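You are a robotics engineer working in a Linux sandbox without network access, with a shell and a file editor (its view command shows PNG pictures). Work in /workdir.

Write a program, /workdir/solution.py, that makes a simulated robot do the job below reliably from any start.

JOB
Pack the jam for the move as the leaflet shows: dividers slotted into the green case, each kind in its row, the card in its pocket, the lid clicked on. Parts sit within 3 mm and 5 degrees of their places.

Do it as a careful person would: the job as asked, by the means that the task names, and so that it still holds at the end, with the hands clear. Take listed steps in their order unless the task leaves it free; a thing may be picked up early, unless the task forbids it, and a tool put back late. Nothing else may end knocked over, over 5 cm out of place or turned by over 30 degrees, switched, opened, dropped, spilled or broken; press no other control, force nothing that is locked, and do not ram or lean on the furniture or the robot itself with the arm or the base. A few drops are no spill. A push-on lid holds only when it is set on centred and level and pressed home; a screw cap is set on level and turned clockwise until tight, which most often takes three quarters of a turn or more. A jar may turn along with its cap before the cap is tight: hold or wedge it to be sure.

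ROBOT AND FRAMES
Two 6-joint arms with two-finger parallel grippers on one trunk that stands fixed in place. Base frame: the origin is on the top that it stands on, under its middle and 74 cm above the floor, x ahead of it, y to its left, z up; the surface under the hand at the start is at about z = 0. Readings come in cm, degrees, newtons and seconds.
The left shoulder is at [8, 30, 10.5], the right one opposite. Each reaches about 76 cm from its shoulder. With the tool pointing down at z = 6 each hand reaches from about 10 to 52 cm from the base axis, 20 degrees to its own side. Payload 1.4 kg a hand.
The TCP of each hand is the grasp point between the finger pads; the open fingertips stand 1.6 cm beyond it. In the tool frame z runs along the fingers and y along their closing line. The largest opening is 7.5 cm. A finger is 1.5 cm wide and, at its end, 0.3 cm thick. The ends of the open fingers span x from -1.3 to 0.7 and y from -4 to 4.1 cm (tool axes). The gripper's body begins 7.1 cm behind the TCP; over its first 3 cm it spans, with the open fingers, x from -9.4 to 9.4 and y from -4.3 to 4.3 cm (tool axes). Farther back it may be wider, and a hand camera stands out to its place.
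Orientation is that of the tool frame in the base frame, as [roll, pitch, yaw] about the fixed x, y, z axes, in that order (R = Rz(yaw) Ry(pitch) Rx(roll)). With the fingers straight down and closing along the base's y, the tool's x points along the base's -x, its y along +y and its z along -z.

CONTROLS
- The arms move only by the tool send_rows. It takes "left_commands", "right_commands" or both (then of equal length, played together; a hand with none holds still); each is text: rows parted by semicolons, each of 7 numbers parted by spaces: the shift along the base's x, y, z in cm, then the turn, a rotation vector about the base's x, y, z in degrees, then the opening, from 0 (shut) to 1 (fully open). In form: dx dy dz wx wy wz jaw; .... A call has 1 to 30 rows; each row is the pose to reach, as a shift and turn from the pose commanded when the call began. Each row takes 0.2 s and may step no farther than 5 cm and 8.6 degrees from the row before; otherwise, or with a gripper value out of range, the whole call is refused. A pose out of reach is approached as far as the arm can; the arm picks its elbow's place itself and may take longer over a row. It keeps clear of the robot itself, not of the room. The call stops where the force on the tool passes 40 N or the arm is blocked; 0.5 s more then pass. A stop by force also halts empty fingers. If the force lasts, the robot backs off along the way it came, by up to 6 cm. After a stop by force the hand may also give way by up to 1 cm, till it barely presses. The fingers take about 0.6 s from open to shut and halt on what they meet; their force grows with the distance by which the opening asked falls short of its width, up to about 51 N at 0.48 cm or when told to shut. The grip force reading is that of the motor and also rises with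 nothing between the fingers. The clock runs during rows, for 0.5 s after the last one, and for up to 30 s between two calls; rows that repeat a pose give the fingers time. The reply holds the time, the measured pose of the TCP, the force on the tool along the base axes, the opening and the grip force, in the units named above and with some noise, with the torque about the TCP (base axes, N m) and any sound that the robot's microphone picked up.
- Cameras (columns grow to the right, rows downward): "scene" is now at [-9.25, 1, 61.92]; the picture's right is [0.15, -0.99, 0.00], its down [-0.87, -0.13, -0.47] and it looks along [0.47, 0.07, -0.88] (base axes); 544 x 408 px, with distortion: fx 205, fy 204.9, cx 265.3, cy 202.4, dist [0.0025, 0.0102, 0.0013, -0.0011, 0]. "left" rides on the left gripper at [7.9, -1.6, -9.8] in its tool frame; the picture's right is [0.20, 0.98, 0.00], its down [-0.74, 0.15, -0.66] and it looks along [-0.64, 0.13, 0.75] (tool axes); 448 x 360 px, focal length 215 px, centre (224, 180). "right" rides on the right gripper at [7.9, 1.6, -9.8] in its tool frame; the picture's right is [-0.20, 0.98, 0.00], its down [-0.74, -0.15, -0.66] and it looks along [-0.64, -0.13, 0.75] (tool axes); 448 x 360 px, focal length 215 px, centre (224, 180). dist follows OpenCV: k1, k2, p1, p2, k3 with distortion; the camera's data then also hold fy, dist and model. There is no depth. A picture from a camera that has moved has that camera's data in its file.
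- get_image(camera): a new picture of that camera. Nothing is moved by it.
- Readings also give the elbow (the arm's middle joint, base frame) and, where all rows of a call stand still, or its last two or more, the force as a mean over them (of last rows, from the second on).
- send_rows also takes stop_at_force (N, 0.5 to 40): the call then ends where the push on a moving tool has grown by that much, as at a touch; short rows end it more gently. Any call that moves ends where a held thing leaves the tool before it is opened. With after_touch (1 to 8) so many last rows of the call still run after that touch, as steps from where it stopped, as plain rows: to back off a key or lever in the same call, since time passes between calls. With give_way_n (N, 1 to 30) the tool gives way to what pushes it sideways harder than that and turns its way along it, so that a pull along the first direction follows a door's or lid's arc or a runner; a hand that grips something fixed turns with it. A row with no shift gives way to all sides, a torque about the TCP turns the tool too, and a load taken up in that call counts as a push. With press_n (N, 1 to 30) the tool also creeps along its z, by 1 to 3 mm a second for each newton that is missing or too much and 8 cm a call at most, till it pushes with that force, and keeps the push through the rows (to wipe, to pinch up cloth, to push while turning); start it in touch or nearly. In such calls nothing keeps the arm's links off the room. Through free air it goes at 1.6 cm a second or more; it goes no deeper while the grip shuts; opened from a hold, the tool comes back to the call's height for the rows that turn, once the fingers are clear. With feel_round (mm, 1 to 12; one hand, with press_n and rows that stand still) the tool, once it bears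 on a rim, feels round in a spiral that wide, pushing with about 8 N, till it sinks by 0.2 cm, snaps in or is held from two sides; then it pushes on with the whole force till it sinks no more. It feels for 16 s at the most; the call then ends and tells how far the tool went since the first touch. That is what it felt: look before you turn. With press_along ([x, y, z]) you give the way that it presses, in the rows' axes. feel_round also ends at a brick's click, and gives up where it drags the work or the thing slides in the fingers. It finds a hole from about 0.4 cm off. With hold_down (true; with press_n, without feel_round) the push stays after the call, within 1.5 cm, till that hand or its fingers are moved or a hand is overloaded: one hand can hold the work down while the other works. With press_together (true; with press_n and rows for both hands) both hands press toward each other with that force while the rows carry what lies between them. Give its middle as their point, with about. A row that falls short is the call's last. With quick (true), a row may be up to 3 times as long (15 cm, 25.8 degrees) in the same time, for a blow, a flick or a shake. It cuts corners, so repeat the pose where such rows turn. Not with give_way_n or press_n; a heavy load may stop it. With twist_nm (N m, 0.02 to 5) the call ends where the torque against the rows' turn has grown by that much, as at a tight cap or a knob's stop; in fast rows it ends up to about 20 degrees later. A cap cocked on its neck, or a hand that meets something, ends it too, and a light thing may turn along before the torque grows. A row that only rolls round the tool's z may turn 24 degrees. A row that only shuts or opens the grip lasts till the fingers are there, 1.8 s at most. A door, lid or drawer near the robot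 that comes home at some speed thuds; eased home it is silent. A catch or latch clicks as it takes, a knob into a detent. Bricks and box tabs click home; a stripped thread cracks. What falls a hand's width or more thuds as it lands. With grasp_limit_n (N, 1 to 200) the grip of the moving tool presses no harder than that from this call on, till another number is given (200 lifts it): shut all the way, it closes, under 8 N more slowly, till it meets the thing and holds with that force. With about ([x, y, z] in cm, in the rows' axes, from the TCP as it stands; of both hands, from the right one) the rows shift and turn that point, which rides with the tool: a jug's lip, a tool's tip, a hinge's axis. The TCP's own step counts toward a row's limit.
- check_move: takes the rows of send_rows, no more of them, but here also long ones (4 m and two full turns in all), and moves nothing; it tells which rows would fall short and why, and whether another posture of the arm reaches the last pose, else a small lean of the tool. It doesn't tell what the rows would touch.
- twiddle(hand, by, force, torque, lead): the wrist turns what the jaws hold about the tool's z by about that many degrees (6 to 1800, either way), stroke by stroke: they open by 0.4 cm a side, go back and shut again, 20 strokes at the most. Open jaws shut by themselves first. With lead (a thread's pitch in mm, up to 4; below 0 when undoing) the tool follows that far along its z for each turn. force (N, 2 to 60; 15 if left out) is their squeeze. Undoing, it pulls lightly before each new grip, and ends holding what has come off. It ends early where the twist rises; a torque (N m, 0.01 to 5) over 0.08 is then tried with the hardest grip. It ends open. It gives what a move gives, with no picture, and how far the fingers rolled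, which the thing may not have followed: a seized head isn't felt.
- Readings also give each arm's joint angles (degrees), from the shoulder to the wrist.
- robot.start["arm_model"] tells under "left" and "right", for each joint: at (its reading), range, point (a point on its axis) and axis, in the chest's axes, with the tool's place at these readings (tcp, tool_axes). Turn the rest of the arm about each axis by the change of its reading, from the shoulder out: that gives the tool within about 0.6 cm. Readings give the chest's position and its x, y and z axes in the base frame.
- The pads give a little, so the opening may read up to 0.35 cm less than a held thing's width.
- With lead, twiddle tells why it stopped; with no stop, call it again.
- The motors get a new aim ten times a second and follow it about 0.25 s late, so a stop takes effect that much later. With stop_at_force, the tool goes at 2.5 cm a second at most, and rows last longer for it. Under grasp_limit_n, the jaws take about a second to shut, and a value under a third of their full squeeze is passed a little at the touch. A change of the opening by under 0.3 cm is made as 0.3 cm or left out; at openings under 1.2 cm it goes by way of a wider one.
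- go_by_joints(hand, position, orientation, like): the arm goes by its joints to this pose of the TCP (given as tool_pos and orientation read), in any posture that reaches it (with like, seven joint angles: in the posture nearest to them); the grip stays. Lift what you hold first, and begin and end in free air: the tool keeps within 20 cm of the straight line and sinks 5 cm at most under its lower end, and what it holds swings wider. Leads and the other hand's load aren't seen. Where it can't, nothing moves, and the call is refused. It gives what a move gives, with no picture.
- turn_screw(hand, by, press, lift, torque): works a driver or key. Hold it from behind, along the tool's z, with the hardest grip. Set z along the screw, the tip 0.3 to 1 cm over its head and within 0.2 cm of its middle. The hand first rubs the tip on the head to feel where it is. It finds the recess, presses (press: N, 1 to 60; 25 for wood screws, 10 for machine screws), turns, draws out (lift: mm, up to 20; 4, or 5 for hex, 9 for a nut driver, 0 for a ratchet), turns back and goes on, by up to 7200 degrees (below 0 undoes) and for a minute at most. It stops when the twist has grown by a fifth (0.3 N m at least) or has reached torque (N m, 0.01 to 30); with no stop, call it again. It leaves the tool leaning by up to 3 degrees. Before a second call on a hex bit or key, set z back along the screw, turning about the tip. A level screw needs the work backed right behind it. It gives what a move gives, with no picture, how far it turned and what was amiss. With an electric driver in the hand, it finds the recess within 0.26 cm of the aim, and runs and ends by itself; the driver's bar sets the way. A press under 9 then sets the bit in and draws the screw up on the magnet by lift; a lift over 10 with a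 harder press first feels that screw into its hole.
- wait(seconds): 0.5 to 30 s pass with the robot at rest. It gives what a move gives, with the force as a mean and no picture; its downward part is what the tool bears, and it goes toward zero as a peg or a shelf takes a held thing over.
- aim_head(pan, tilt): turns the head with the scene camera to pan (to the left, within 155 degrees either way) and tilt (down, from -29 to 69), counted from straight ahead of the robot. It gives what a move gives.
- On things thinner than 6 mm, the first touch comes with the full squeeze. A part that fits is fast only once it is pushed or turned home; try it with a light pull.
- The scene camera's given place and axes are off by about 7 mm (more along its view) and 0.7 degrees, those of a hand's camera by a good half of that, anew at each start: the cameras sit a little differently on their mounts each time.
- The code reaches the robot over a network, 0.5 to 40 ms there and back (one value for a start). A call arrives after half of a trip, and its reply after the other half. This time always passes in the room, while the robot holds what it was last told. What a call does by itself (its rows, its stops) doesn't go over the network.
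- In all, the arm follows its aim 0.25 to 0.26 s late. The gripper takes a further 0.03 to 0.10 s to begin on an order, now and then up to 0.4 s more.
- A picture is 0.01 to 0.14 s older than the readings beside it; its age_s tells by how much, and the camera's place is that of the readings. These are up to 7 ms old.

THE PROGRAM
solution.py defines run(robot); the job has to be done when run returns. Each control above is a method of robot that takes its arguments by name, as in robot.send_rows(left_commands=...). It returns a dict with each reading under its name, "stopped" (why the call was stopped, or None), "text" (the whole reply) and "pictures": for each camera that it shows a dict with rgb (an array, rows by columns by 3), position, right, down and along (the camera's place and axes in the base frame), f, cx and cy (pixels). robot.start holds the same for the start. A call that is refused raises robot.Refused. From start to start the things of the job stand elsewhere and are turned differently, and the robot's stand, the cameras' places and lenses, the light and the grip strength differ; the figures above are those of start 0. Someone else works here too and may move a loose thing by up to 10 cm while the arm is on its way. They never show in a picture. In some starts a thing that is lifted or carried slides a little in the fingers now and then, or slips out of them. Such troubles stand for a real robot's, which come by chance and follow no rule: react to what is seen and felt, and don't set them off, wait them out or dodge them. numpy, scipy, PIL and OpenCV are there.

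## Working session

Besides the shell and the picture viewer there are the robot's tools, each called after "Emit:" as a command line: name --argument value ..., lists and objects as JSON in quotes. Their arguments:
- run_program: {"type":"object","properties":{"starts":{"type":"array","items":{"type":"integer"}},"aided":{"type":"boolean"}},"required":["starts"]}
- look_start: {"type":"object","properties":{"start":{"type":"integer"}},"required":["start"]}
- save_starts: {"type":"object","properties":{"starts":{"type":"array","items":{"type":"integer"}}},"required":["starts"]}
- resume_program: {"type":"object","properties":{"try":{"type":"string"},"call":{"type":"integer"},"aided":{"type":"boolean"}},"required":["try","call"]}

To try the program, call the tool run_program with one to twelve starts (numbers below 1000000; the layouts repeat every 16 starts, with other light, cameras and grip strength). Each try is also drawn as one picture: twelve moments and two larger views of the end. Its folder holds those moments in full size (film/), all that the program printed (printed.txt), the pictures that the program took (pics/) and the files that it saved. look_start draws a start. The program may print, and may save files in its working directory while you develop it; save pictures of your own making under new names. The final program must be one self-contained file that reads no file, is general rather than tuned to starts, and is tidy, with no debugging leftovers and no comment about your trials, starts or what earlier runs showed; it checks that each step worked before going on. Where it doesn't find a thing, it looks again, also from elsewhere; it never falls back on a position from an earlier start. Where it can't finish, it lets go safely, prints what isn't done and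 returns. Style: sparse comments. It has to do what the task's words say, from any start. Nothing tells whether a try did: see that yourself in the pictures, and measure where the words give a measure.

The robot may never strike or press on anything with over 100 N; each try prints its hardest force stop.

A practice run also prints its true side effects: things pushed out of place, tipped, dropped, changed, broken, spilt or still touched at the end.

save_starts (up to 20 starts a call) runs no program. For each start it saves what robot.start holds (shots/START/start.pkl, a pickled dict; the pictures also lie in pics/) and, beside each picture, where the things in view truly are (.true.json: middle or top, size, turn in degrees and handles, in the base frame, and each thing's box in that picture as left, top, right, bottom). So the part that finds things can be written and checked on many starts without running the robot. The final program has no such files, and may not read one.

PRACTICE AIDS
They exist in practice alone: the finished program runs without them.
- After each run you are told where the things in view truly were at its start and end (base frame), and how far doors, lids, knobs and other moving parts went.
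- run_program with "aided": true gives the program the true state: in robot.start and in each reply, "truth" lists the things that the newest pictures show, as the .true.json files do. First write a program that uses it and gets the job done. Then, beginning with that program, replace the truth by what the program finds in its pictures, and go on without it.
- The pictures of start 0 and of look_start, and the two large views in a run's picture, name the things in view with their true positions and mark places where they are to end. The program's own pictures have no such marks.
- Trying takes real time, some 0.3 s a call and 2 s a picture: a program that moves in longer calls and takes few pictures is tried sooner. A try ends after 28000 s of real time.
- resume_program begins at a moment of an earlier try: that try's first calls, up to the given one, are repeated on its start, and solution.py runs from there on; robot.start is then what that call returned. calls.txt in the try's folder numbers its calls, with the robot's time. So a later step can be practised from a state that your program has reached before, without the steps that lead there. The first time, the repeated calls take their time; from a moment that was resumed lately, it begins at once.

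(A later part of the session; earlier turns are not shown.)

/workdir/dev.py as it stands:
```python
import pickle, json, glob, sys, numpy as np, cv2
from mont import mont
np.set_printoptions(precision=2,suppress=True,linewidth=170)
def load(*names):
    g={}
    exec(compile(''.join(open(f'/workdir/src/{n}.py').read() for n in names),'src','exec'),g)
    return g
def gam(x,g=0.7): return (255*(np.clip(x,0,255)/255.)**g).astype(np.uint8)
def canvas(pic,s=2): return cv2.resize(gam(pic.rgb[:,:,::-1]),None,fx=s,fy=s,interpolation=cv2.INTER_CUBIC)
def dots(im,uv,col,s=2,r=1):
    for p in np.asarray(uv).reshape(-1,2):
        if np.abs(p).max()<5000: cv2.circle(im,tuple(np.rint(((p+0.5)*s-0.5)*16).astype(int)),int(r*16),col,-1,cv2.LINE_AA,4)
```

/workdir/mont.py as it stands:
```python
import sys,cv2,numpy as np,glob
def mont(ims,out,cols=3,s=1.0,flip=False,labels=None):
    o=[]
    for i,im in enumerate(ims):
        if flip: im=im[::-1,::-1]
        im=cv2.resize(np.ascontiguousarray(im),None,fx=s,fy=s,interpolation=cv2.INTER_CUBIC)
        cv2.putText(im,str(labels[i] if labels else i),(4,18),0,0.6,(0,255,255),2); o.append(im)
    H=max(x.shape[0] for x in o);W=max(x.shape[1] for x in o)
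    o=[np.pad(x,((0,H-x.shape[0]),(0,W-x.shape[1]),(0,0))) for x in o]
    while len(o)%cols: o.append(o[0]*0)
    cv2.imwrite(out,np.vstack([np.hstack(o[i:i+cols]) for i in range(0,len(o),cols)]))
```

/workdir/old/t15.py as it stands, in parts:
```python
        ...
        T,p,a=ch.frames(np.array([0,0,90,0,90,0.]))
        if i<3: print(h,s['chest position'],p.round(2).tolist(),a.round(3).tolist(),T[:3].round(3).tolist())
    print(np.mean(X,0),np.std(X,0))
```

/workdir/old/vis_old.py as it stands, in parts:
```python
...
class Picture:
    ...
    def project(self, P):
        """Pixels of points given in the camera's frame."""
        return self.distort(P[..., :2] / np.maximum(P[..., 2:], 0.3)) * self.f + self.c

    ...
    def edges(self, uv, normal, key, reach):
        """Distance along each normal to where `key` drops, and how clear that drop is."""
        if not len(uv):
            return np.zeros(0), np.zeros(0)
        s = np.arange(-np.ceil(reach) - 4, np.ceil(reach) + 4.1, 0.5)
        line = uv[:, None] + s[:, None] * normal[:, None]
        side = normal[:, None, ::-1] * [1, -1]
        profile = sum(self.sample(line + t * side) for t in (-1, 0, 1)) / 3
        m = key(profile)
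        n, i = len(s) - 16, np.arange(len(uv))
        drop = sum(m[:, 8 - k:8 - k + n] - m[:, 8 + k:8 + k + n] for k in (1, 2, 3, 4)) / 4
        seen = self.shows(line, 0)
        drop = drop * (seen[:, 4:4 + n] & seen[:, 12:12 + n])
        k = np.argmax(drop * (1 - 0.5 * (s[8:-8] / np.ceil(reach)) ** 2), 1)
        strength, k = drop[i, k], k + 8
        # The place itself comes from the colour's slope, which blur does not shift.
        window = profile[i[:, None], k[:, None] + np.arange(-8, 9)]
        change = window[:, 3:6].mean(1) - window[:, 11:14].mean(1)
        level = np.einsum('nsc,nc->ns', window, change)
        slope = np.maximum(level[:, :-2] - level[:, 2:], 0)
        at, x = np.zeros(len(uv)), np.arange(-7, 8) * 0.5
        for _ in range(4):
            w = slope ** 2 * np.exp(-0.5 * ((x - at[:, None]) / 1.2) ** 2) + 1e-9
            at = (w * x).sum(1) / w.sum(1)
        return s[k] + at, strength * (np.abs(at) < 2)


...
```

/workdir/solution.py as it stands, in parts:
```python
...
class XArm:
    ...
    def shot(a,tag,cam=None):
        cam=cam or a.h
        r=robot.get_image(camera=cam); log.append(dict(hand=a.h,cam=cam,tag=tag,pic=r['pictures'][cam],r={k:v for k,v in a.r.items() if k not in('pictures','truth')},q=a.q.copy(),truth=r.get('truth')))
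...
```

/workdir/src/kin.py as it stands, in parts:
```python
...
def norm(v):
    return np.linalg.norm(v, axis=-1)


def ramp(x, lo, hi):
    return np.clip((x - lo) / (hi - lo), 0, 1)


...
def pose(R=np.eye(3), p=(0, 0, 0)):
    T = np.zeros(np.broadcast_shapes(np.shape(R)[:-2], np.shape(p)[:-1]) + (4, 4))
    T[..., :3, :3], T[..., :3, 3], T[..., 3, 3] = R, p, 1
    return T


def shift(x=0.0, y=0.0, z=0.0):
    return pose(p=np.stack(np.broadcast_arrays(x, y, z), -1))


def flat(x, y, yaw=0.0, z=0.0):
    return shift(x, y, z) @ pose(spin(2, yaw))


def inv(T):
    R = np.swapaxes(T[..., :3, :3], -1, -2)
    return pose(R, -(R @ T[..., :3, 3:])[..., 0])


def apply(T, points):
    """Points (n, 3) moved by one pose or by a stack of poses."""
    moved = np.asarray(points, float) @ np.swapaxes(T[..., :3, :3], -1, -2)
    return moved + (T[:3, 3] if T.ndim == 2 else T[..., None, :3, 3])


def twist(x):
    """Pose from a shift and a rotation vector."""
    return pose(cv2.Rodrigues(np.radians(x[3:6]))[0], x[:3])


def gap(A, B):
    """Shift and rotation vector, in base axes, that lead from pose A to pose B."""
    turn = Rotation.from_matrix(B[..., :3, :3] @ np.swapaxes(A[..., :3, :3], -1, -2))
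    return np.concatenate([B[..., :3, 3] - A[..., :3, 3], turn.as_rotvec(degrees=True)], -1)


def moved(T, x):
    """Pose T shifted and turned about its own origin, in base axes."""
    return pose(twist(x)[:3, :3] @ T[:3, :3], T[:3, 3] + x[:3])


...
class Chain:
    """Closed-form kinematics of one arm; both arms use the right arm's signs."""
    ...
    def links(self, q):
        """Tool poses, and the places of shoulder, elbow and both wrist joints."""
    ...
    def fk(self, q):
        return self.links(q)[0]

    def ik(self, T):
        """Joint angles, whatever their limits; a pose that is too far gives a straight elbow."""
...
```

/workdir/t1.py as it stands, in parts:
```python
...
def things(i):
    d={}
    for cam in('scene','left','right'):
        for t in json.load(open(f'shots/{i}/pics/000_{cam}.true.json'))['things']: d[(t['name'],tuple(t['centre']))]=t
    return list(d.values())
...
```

View /workdir/v/a.png

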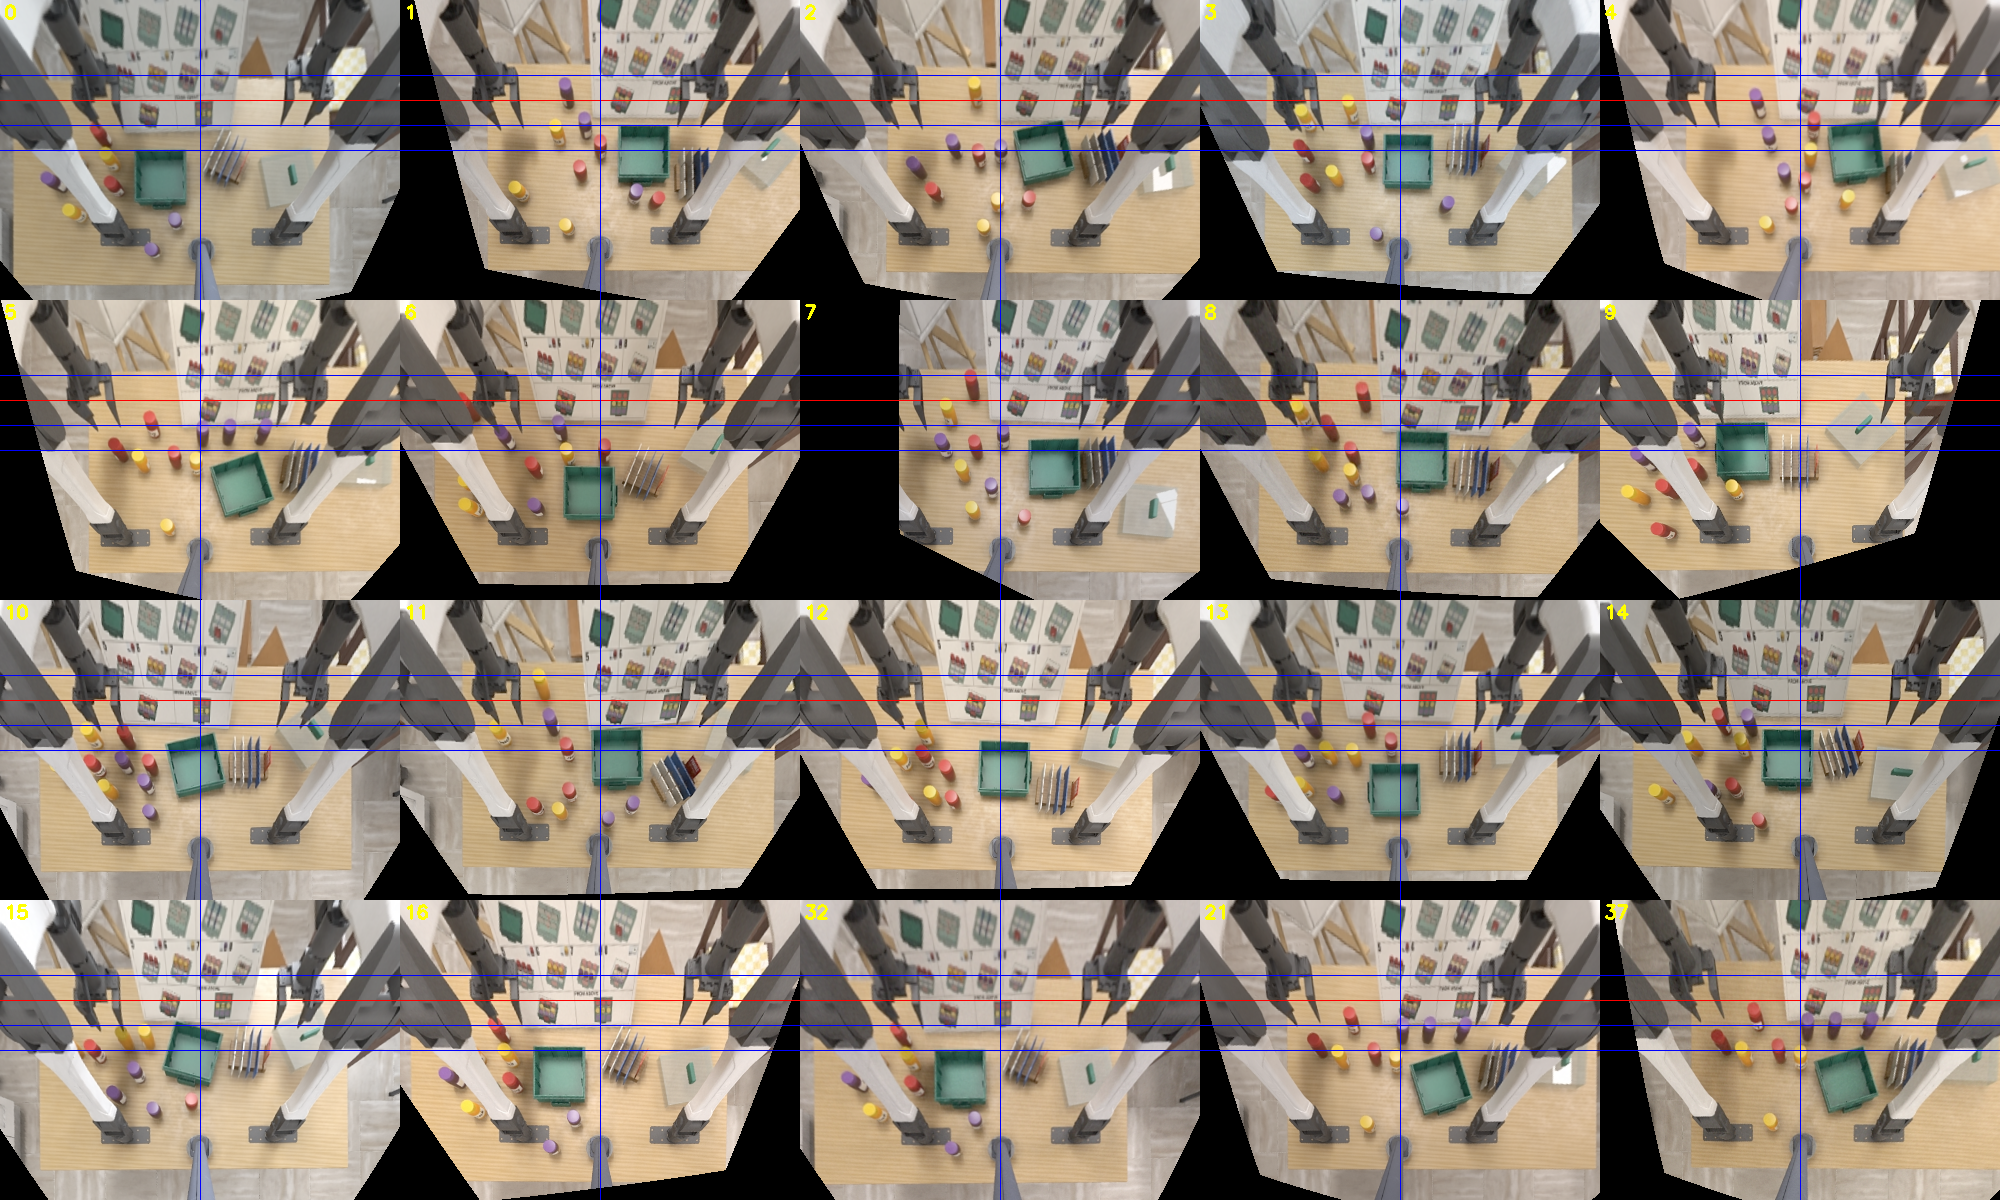

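```bash
cd /workdir
cat > src/vis.py <<'E'


# ---------------------------------------------------------------- colours

def chroma(c):
    return np.log((c[..., 0] + 6) / (c[..., 1] + 6)), np.log((c[..., 2] + 6) / (c[..., 1] + 6))


def green(c):
    r, b = chroma(c)
    return ramp(-r, -0.04, 0.16) * ramp(b, 0.08, 0.0)


def blue(c):
    r, b = chroma(c)
    return ramp(b - r, 0.0, 0.4) * ramp(-r, -0.06, 0.04) * ramp(b, -0.04, 0.04)


def red(c):
    r, b = chroma(c)
    return ramp(r + 0.5 * b, 0.1, 0.35) * ramp(b, 0.1, 0.02)


def yellow(c):
    r, b = chroma(c)
    return ramp(-r - 0.5 * b, 0.03, 0.18) * ramp(r, -0.1, -0.02) * ramp(-b, 0.28, 0.42)


def purple(c):
    r, b = chroma(c)
    return ramp(b, 0.0, 0.14) * ramp(r, -0.02, 0.07)


def pale(c):
    r, b = chroma(c)
    return ramp(b, -0.34, -0.12) * ramp(np.abs(r - 0.05), 0.3, 0.15) * ramp(b, 0.15, 0.05)


def bright(c):
    return np.log(c.mean(-1) + 8)


def dark(c):
    return -np.log(c.max(-1) + 25)


# ---------------------------------------------------------------- pictures

class Picture:
    def __init__(self, shot):
        self.rgb = shot['rgb'].astype(np.float32)
        self.f = np.array([shot['f'], shot.get('fy', shot['f'])])
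        self.centre = np.array([shot['cx'], shot['cy']]) - 0.5
        self.dist = np.array(shot.get('dist', np.zeros(5)), float)
        axes = Rotation.from_matrix(np.c_[shot['right'], shot['down'], shot['along']])
        self.T = pose(axes.as_matrix(), shot['position'])
        self.size = np.array(self.rgb.shape[1::-1])
        self.hidden = np.zeros(self.rgb.shape[:2], np.uint8)

    def distort(self, xy):
        if not self.dist.any():
            return xy
        k1, k2, p1, p2, k3 = self.dist[:5]
        x, y = xy[..., 0], xy[..., 1]
        r2 = np.minimum(x * x + y * y, 4)
        g = 1 + r2 * (k1 + r2 * (k2 + r2 * k3))
        return np.stack([x * g + 2 * p1 * x * y + p2 * (r2 + 2 * x * x),
                         y * g + 2 * p2 * x * y + p1 * (r2 + 2 * y * y)], -1)

    def project(self, points):
        """Pixels of points given in the camera's frame."""
        return self.distort(points[..., :2] / np.maximum(points[..., 2:], 0.3)) * self.f + self.centre

    def pixels(self, points):
        return self.project(apply(inv(self.T), points))

    def rays(self, uv):
        xy = want = (uv - self.centre) / self.f
        for _ in range(8 if self.dist.any() else 0):
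            xy = xy + want - self.distort(xy)
        return np.concatenate([xy, np.ones(xy.shape[:-1] + (1,))], -1)

    def on_plane(self, uv, z):
        d = self.rays(uv) @ self.T[:3, :3].T
        return self.T[:3, 3] + d * ((z - self.T[2, 3]) / np.minimum(d[..., 2], -1e-3))[..., None]

    def sample(self, uv, image=None):
        image = self.rgb if image is None else image
        grid = uv.reshape(len(uv), -1, 2).astype(np.float32)
        values = cv2.remap(image, grid, None, cv2.INTER_LINEAR, borderMode=cv2.BORDER_REPLICATE)
        return values.reshape(uv.shape[:-1] + image.shape[2:])

    def shows(self, uv, border=2):
        inside = ((uv >= border) & (uv <= self.size - 1 - border)).all(-1)
        ij = np.clip(np.rint(uv), 0, self.size - 1).astype(int)
        return inside & (self.hidden[ij[..., 1], ij[..., 0]] == 0)

    def hide(self, points, margin):
        """Marks the convex hull of points in the camera's frame as covered."""
        hull = cv2.convexHull(np.rint(np.clip(self.project(points), -5000, 5000)).astype(np.int32))
        cv2.fillConvexPoly(self.hidden, hull, 1)
        cv2.polylines(self.hidden, [hull], True, 1, 2 * margin + 1)

    def edges(self, uv, normal, key, reach):
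        """Distance along each normal to where `key` drops, and how clear that drop is."""
        reach = np.ceil(reach)
        s = np.arange(-reach - 4, reach + 4.1, 0.5)
        line = uv[:, None] + s[:, None] * normal[:, None]
        side = normal[:, None, ::-1] * [1, -1]
        profile = sum(self.sample(line + t * side) for t in (-1, 0, 1)) / 3
        value, seen = key(profile), self.shows(line, 0)
        n, i = len(s) - 16, np.arange(len(uv))
        drop = sum(value[:, 8 - k:8 - k + n] - value[:, 8 + k:8 + k + n] for k in (1, 2, 3, 4)) / 4
        drop = drop * (seen[:, 4:4 + n] & seen[:, 12:12 + n])
        k = np.argmax(drop * (1 - 0.5 * (s[8:-8] / reach) ** 2), 1)
        # The place itself comes from the slope of the light, which blur does not shift.
        window = (profile[i[:, None], k[:, None] + np.arange(17)] / 255) ** 2.2
        level = np.einsum('nsc,nc->ns', window, window[:, 3:6].mean(1) - window[:, 11:14].mean(1))
        slope = np.maximum(level[:, :-2] - level[:, 2:], 0)
        slope /= slope.max(1, keepdims=True) + 1e-12
        at, x = np.zeros(len(uv)), np.arange(-7, 8) * 0.5
        for _ in range(4):
            w = slope ** 2 * np.exp(-0.5 * ((x - at[:, None]) / 1.2) ** 2) + 1e-9
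            at = (w * x).sum(1) / w.sum(1)
        return s[k + 8] + at, drop[i, k] * (np.abs(at) < 2.5)


class Fit:
    """Fits parameters x, zero on average with covariance `prior`, so that outlines meet edges.

    outlines(x) lists (key, points, normals); place(x) is the pose that puts the points in the camera.
    """

    def __init__(self, pic, outlines, place, prior, reaches, x=None):
        L = np.linalg.cholesky(prior)
        self.x = np.zeros(len(L)) if x is None else x
        self.cov, self.share, self.count = prior, 0.0, 0
        for reach in reaches:
            groups = [g for g in outlines(self.x) if len(g[1])]
            if not groups:
                self.share, self.count = 0.0, 0
                return
            points, normals = (np.vstack([g[i] for g in groups]) for i in (1, 2))

            def across(x):
                return (pic.project(apply(place(x), points)) * normals).sum(1)

            found = np.hstack([pic.edges(pic.project(apply(place(self.x), p)), n, key, reach)
                               for key, p, n in groups])
            want, trust = across(self.x) + found[0], ramp(found[1], 0.08, 0.3)
            for scale in (1, 0.5, 0.25, 0.2):
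                now = across(self.x)
                J = np.stack([across(self.x + d) - now for d in L.T * 1e-3], 1) * 1e3
                miss = want - now
                w = trust / (1 + (miss / max(scale * reach, 0.6)) ** 2) ** 2 / max(0.9, 0.3 * reach) ** 2
                H = J.T @ (w[:, None] * J) + np.eye(len(L))
                self.x = self.x + L @ np.linalg.solve(H, J.T @ (w * miss) - np.linalg.solve(L, self.x))
            good = (trust > 0.3) & (np.abs(want - across(self.x)) < 1.1)
            self.cov, self.share, self.count = L @ np.linalg.inv(H) @ L.T, good.mean(), good.sum()


# ---------------------------------------------------------------- shapes

def picture_normals(pic, T, points, ways):
    """Pixels of edge points, the edges' normals there, and whether the edges are usable."""
    P = apply(T, points)
    uv = pic.project(P)
    along = pic.project(P + 0.05 * ways @ T[:3, :3].T) - uv
    length = norm(along) + 1e-9
    usable = (P[:, 2] > 2) & pic.shows(uv) & (length * P[:, 2] > 0.01 * pic.f[0])
    return uv, along[:, ::-1] * [1, -1] / length[:, None], usable


class Boxes:
    """A shape of one colour, made of boxes (x0, x1, y0, y1, z0, z1)."""

    def __init__(self, boxes, key, spacing=0.5, usable=None, crease=None):
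        boxes = np.array(boxes, float)
        self.lo, self.hi, self.key, self.crease = boxes[:, 0::2], boxes[:, 1::2], key, crease
        points, ways = [], []
        for lo, hi in zip(self.lo, self.hi):
            for way in np.eye(3):
                n = int((hi - lo) @ way / spacing)
                for u, v in ((0, 0), (0, 1), (1, 0), (1, 1)):
                    corner = u * np.roll(way, 1) + v * np.roll(way, 2)
                    points.append(lo + (hi - lo) * (corner + np.outer(np.arange(n) + 0.5, way) / max(n, 1)))
                    ways.append(np.tile(way, (n, 1)))
        points, ways = np.vstack(points), np.vstack(ways)
        keep = usable(points) if usable else slice(None)
        self.points, self.ways = points[keep], ways[keep]

    def hits(self, T, rays):
        """Depth and face axis that camera rays meet; T is the shape's pose in the camera."""
        origin, d = inv(T)[:3, 3], rays @ T[:3, :3]
        d = np.where(np.abs(d) < 1e-9, 1e-9, d)[:, None]
        a, b = (self.lo - origin) / d, (self.hi - origin) / d
        near = np.minimum(a, b)
        t = near.max(2)
        t = np.where((t < np.maximum(a, b).min(2)) & (t > 0), t, np.inf)
        i, k = np.arange(len(rays)), t.argmin(1)
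        return t[i, k], near[i, k].argmax(1)

    def depth(self, T, rays):
        return self.hits(T, rays)[0]

    def outline(self, pic, T):
        """Visible edges as (key, points, picture normals that point out of the key)."""
        uv, n, ok = picture_normals(pic, T, self.points, self.ways)
        z = apply(T, self.points)[:, 2]
        ok[ok] = self.depth(T, pic.rays(uv[ok])) > z[ok] - 0.03
        points, uv, n, z = self.points[ok], uv[ok], n[ok], z[ok]
        depth, face = map(np.array, zip(*[self.hits(T, pic.rays(uv + s * n)) for s in (-1.6, -0.1, 0.1, 1.6)]))
        hit = np.isfinite(depth)
        groups = [(self.key, hit[1] & ~hit[2] & ~hit[3], hit[2] & ~hit[1] & ~hit[0])]
        if self.crease:
            top = (face == 2) & (np.abs(depth - z) < 0.8)
            wall = hit & (face != 2) & self.crease(points)
            groups.append((bright, top[:2].all(0) & wall[2:].all(0), top[2:].all(0) & wall[:2].all(0)))
        return [(key, points[a | b], np.where(a[:, None], n, -n)[a | b]) for key, a, b in groups]
E
cat > t3.py <<'E'
from dev import *
globals().update(load('kin','vis'))
def ring(a,b,z0,z1): return [(-b,b,a,b,z0,z1),(-b,b,-b,-a,z0,z1),(a,b,-b,b,z0,z1),(-b,-a,-b,b,z0,z1)]
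CASE=Boxes(ring(8.7,8.95,0,5.2)+ring(8.95,9.6,4.05,4.33)+ring(8.95,9.19,4.33,4.85)+[(-8.95,8.95,-8.95,8.95,0,.4),(-3.6,3.6,-10.72,-8.95,0,2.9)],green,
  usable=lambda p:p[:,2]>0.5, crease=lambda p:(np.abs(p[:,:2]).max(1)<8.71)&(p[:,2]>5))
X=pose(Rotation.from_matrix([[-0.2028,-0.7385,-0.643],[0.9792,-0.153,-0.1332],[0,-0.6567,0.7541]]).as_matrix(),[7.86,1.62,-9.72])
FX=pickle.load(open('old/fing.pkl','rb'))[2]
def mount(s,h):
    T=X@twist(FX[(s,h)])
    return T if h=='right' else np.diag([1,-1,1,1])@T@np.diag([-1,1,1,1])
def case_true(tr):
    t=[t for t in tr if t['name']=='jam case'][0]; return flat(*t['centre'][:2],t['yaw'])@shift(0,.6)
if __name__=='__main__':
  out={}
  for s in(5,0,7,9):
    D=pickle.load(open(f'runs/005_start{s}/log.pkl','rb')); C=case_true(D['start']['truth']); R=[]
    for l in [l for l in D['log'] if l['tag'] in('case','play')]:
        h=l['hand']; r=l['r']; pic=Picture(l['pic']); ch=Chain(D['start']['arm_model'][h])
        pic.hidden[283:]=1; cv2.fillPoly(pic.hidden,[np.array([[210,135],[238,135],[310,260],[310,300],[138,300],[138,260]])],1)
        T=pose(Rotation.from_euler('xyz',r[h+'_orientation'],degrees=True).as_matrix(),r[h+'_tool_pos'])
        Tx=lambda x:inv(moved(T,x)@mount(s,h))@C
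        f=Fit(pic,lambda x:CASE.outline(pic,Tx(x)),Tx,np.diag([1.5]*3+[4]*3)**2,(30,20,10,5,3,2,2))
        R.append((l['tag'],ch.ik(T),moved(T,f.x),f.cov,f.share,f.count))
    out[s]=(ch.base,D['start']['arm_model'][h],R); print(s,np.array([r[4] for r in R]),np.array([r[5] for r in R]))
  pickle.dump(out,open('v/cal.pkl','wb'))
E
time python t3.py
cat > t4.py <<'E'
from dev import *
globals().update(load('kin','vis'))
out=pickle.load(open('v/cal.pkl','rb'))
def feats(ch,q,mode,dq):
    A=[np.eye(6)*4]
    if 's' in mode: A.append(np.diag((q-[0,10,90,70,0,0])/60)*1.0)
    if 'g' in mode:
        T,p=ch.links(q); r=lambda x:norm((x-ch.base)[:2]); m=r(0.6*T[:3,3]+0.4*p[3])*0.3+0.7*r(p[3])
        G=np.zeros((6,3)); G[1,0]=(m+r(p[1])*0.6)/40; G[2,1]=(m-r(p[1]))/25; G[3,2]=(m-r(p[2]))/8; A.append(G*1.5)
    if 'w' in mode:
        T,p=ch.links(q); G=np.zeros((6,2)); G[4,0]=np.sin(np.radians(q[4]))*3; G[5,1]=T[2,1]*3; A.append(G)
    if 'h' in mode: A+= [np.diag(np.sin(np.radians(q)*2))*.5,np.diag(np.cos(np.radians(q)*2))*.5]
    if 'b' in mode: A.append(np.diag(np.sign(dq))*0.3)
    return np.hstack(A)
for mode in ['','s','g','sg','sgw','sgh','b','sgb']:
  print('mode',mode)
  for s,(base,model,R) in out.items():
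    ch=Chain(model); dqs=np.diff([r[1] for r in R],axis=0,prepend=[R[0][1]]); idx=[i for i,r in enumerate(R) if r[4]>0.6 and r[5]>50 and (r[0]=='case' or 'b' in mode)]
    A=[feats(ch,R[i][1],mode,dqs[i]) for i in idx]; n=A[0].shape[1]; x=np.zeros(n+3)
    W=[np.linalg.inv(np.linalg.cholesky(R[i][3]+np.diag([.04]*3+[.15]*3)**2)) for i in idx]
    def res(x): return np.array([gap(flat(*(x[n:]*[.1,.1,.3]))@ch.fk(R[i][1]+a@x[:n]),R[i][2]) for i,a in zip(idx,A)])
    from scipy.optimize import least_squares
    o=least_squares(lambda x:np.r_[np.einsum('nij,nj->ni',W,res(x)).ravel(),x],x,loss='soft_l1'); r=res(o.x)
    print('  ',s,len(idx),'cost %.0f'%o.cost,np.median(np.abs(r),0)*1.48, o.x[6:n] if mode in('sg','b','sgw') else '')
E
python t4.py
```

```text
5 [0.91 0.91 0.98 0.93 0.9  0.91 0.93 0.98 0.91 0.9  0.93 0.85 0.95 0.94 0.94 0.9  0.88 0.98 0.91 0.88 0.77 0.86 0.97 0.94 0.99 0.94 0.85 0.9  0.9  0.9  0.9  0.9  0.93
 0.91 0.88 0.87 0.91 0.92 0.89 0.88 0.87 0.89] [124 137 169 113 192 137 188 106 130 156 204 146 157 200 145 162 129 205 137 143 116 118 171 168 165 107 141 145 139 139 140 140 143 143 142 142 145 146 143 143 143 143]
0 [0.88 0.91 0.97 0.88 0.95 0.88 0.89 0.81 0.99 0.96 0.96 0.85 0.97 0.96 1.   0.88 0.92 0.98 1.   0.85 0.97 1.   0.9  0.98 0.93 0.95 0.91 0.9  0.87 0.88 0.88 0.88 0.89
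 0.87 0.89 0.93 0.95 0.95 0.95 0.93 0.91 0.88] [162 139 175 151 146 134 201  57  69 187 216 109 201 184 146 163 133 180 182 132 178 175 140 192 134 141 155 154 151 155 154 152 154 152 152 156 156 156 158 156 153 151]
7 [0.91 0.98 0.85 0.96 0.94 0.8  0.97 0.97 0.95 0.87 0.9  0.93 0.99 0.95 0.95 0.99 0.88 0.84 0.99 0.88 0.98 0.96 0.9  0.86 0.79 0.97 0.97 0.97 0.96 0.93 0.92 0.98 0.98
 0.99 0.98 0.96 0.96 0.94 0.95 0.97 0.96 0.95] [161 146 134 210 171 143 147 201 156 126 138 159 144 172 174 215 135 151 175 170 161 177 182 125 114 129 159 161 162 168 166 163 164 162 161 153 157 153 155 154 156 159]
9 [0.92 0.95 0.9  0.93 0.98 0.95 0.97 0.93 0.98 0.84 0.97 0.98 0.95 0.93 0.89 1.   0.9  0.94 0.96 0.81 0.95 0.94 0.92 0.97 0.97 0.92 0.95 0.94 0.95 0.93 0.92 0.94 0.96
 0.97 0.96 0.96 0.93 0.93 0.93 0.94 0.96 0.96] [143 188 170 126 229 106  92 196 209  89 200 157 152 129 130 126 125 185 160 134 172 182 141 144 171 118 148 148 151 153 151 151 151 152 149 145 139 140 140 144 146 151]
mode 
   5 26 cost 72 [0.06 0.06 0.03 0.23 0.14 0.22] 
   0 26 cost 86 [0.07 0.08 0.04 0.32 0.47 0.21] 
   7 26 cost 81 [0.09 0.06 0.05 0.33 0.24 0.21] 
   9 26 cost 72 [0.08 0.06 0.03 0.33 0.35 0.17] 
mode s
   5 26 cost 61 [0.05 0.05 0.03 0.26 0.14 0.14] 
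   0 26 cost 55 [0.05 0.08 0.04 0.38 0.39 0.12] 
   7 26 cost 60 [0.1  0.07 0.06 0.37 0.13 0.14] 
   9 26 cost 55 [0.07 0.05 0.05 0.35 0.4  0.11] 
mode g
   5 26 cost 70 [0.05 0.06 0.03 0.23 0.11 0.21] 
   0 26 cost 53 [0.05 0.07 0.05 0.36 0.38 0.21] 
   7 26 cost 60 [0.06 0.06 0.05 0.29 0.15 0.21] 
   9 26 cost 55 [0.06 0.05 0.05 0.34 0.34 0.17] 
mode sg
   5 26 cost 61 [0.05 0.05 0.03 0.26 0.11 0.14] [-0.14 -0.08 -0.13 -0.31 -0.68 -0.1   0.51  0.06  0.12]
   0 26 cost 45 [0.07 0.08 0.04 0.43 0.4  0.1 ] [-0.38  0.57  0.08  0.16 -0.62 -0.07  0.13  0.16  0.81]
   7 26 cost 54 [0.06 0.07 0.05 0.34 0.13 0.15] [-0.6   0.09 -0.16  0.26 -0.4  -0.05  0.11  0.08  0.64]
   9 26 cost 49 [0.07 0.05 0.04 0.3  0.32 0.11] [-0.26  0.4   0.03  0.48 -0.4  -0.08  0.22  0.13  0.69]
mode sgw
   5 26 cost 59 [0.05 0.05 0.03 0.27 0.11 0.14] [-0.11 -0.04 -0.14 -0.32  0.03 -0.07  0.52  0.04  0.11 -0.23 -0.19]
   0 26 cost 44 [0.07 0.08 0.04 0.44 0.39 0.11] [-0.4   0.57  0.08  0.17  0.   -0.08  0.13  0.16  0.82 -0.21  0.06]
   7 26 cost 51 [0.06 0.07 0.05 0.32 0.14 0.14] [-0.5   0.17 -0.15  0.26 -0.   -0.02  0.08  0.08  0.63 -0.12 -0.27]
   9 26 cost 49 [0.07 0.05 0.04 0.31 0.32 0.11] [-0.27  0.4   0.03  0.47 -0.07 -0.08  0.21  0.13  0.69 -0.11 -0.03]
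mode sgh
   5 26 cost 58 [0.05 0.05 0.03 0.22 0.11 0.14] 
   0 26 cost 43 [0.06 0.08 0.04 0.44 0.38 0.1 ] 
   7 26 cost 50 [0.05 0.07 0.05 0.36 0.09 0.16] 
   9 26 cost 48 [0.06 0.05 0.04 0.31 0.34 0.07] 
mode b
   5 42 cost 79 [0.05 0.05 0.04 0.28 0.25 0.08] [-0.38 -0.   -0.   -0.03 -0.17 -0.12]
   0 42 cost 96 [0.06 0.05 0.05 0.29 0.18 0.11] [-0.45  0.1   0.17 -0.28 -0.22 -0.05]
   7 42 cost 68 [0.05 0.07 0.03 0.24 0.2  0.1 ] [-0.52  0.13  0.13 -0.19 -0.27 -0.18]
   9 42 cost 65 [0.08 0.03 0.02 0.18 0.24 0.06] [-0.47 -0.02 -0.   -0.15 -0.1  -0.03]
mode sgb
   5 42 cost 72 [0.05 0.05 0.04 0.33 0.2  0.08] 
   0 42 cost 64 [0.05 0.04 0.03 0.23 0.17 0.1 ] 
   7 42 cost 53 [0.03 0.06 0.02 0.3  0.13 0.1 ] 
   9 42 cost 48 [0.03 0.03 0.02 0.23 0.2  0.04] 
real	0m8.989s
user	0m9.010s
sys	0m0.140s
```

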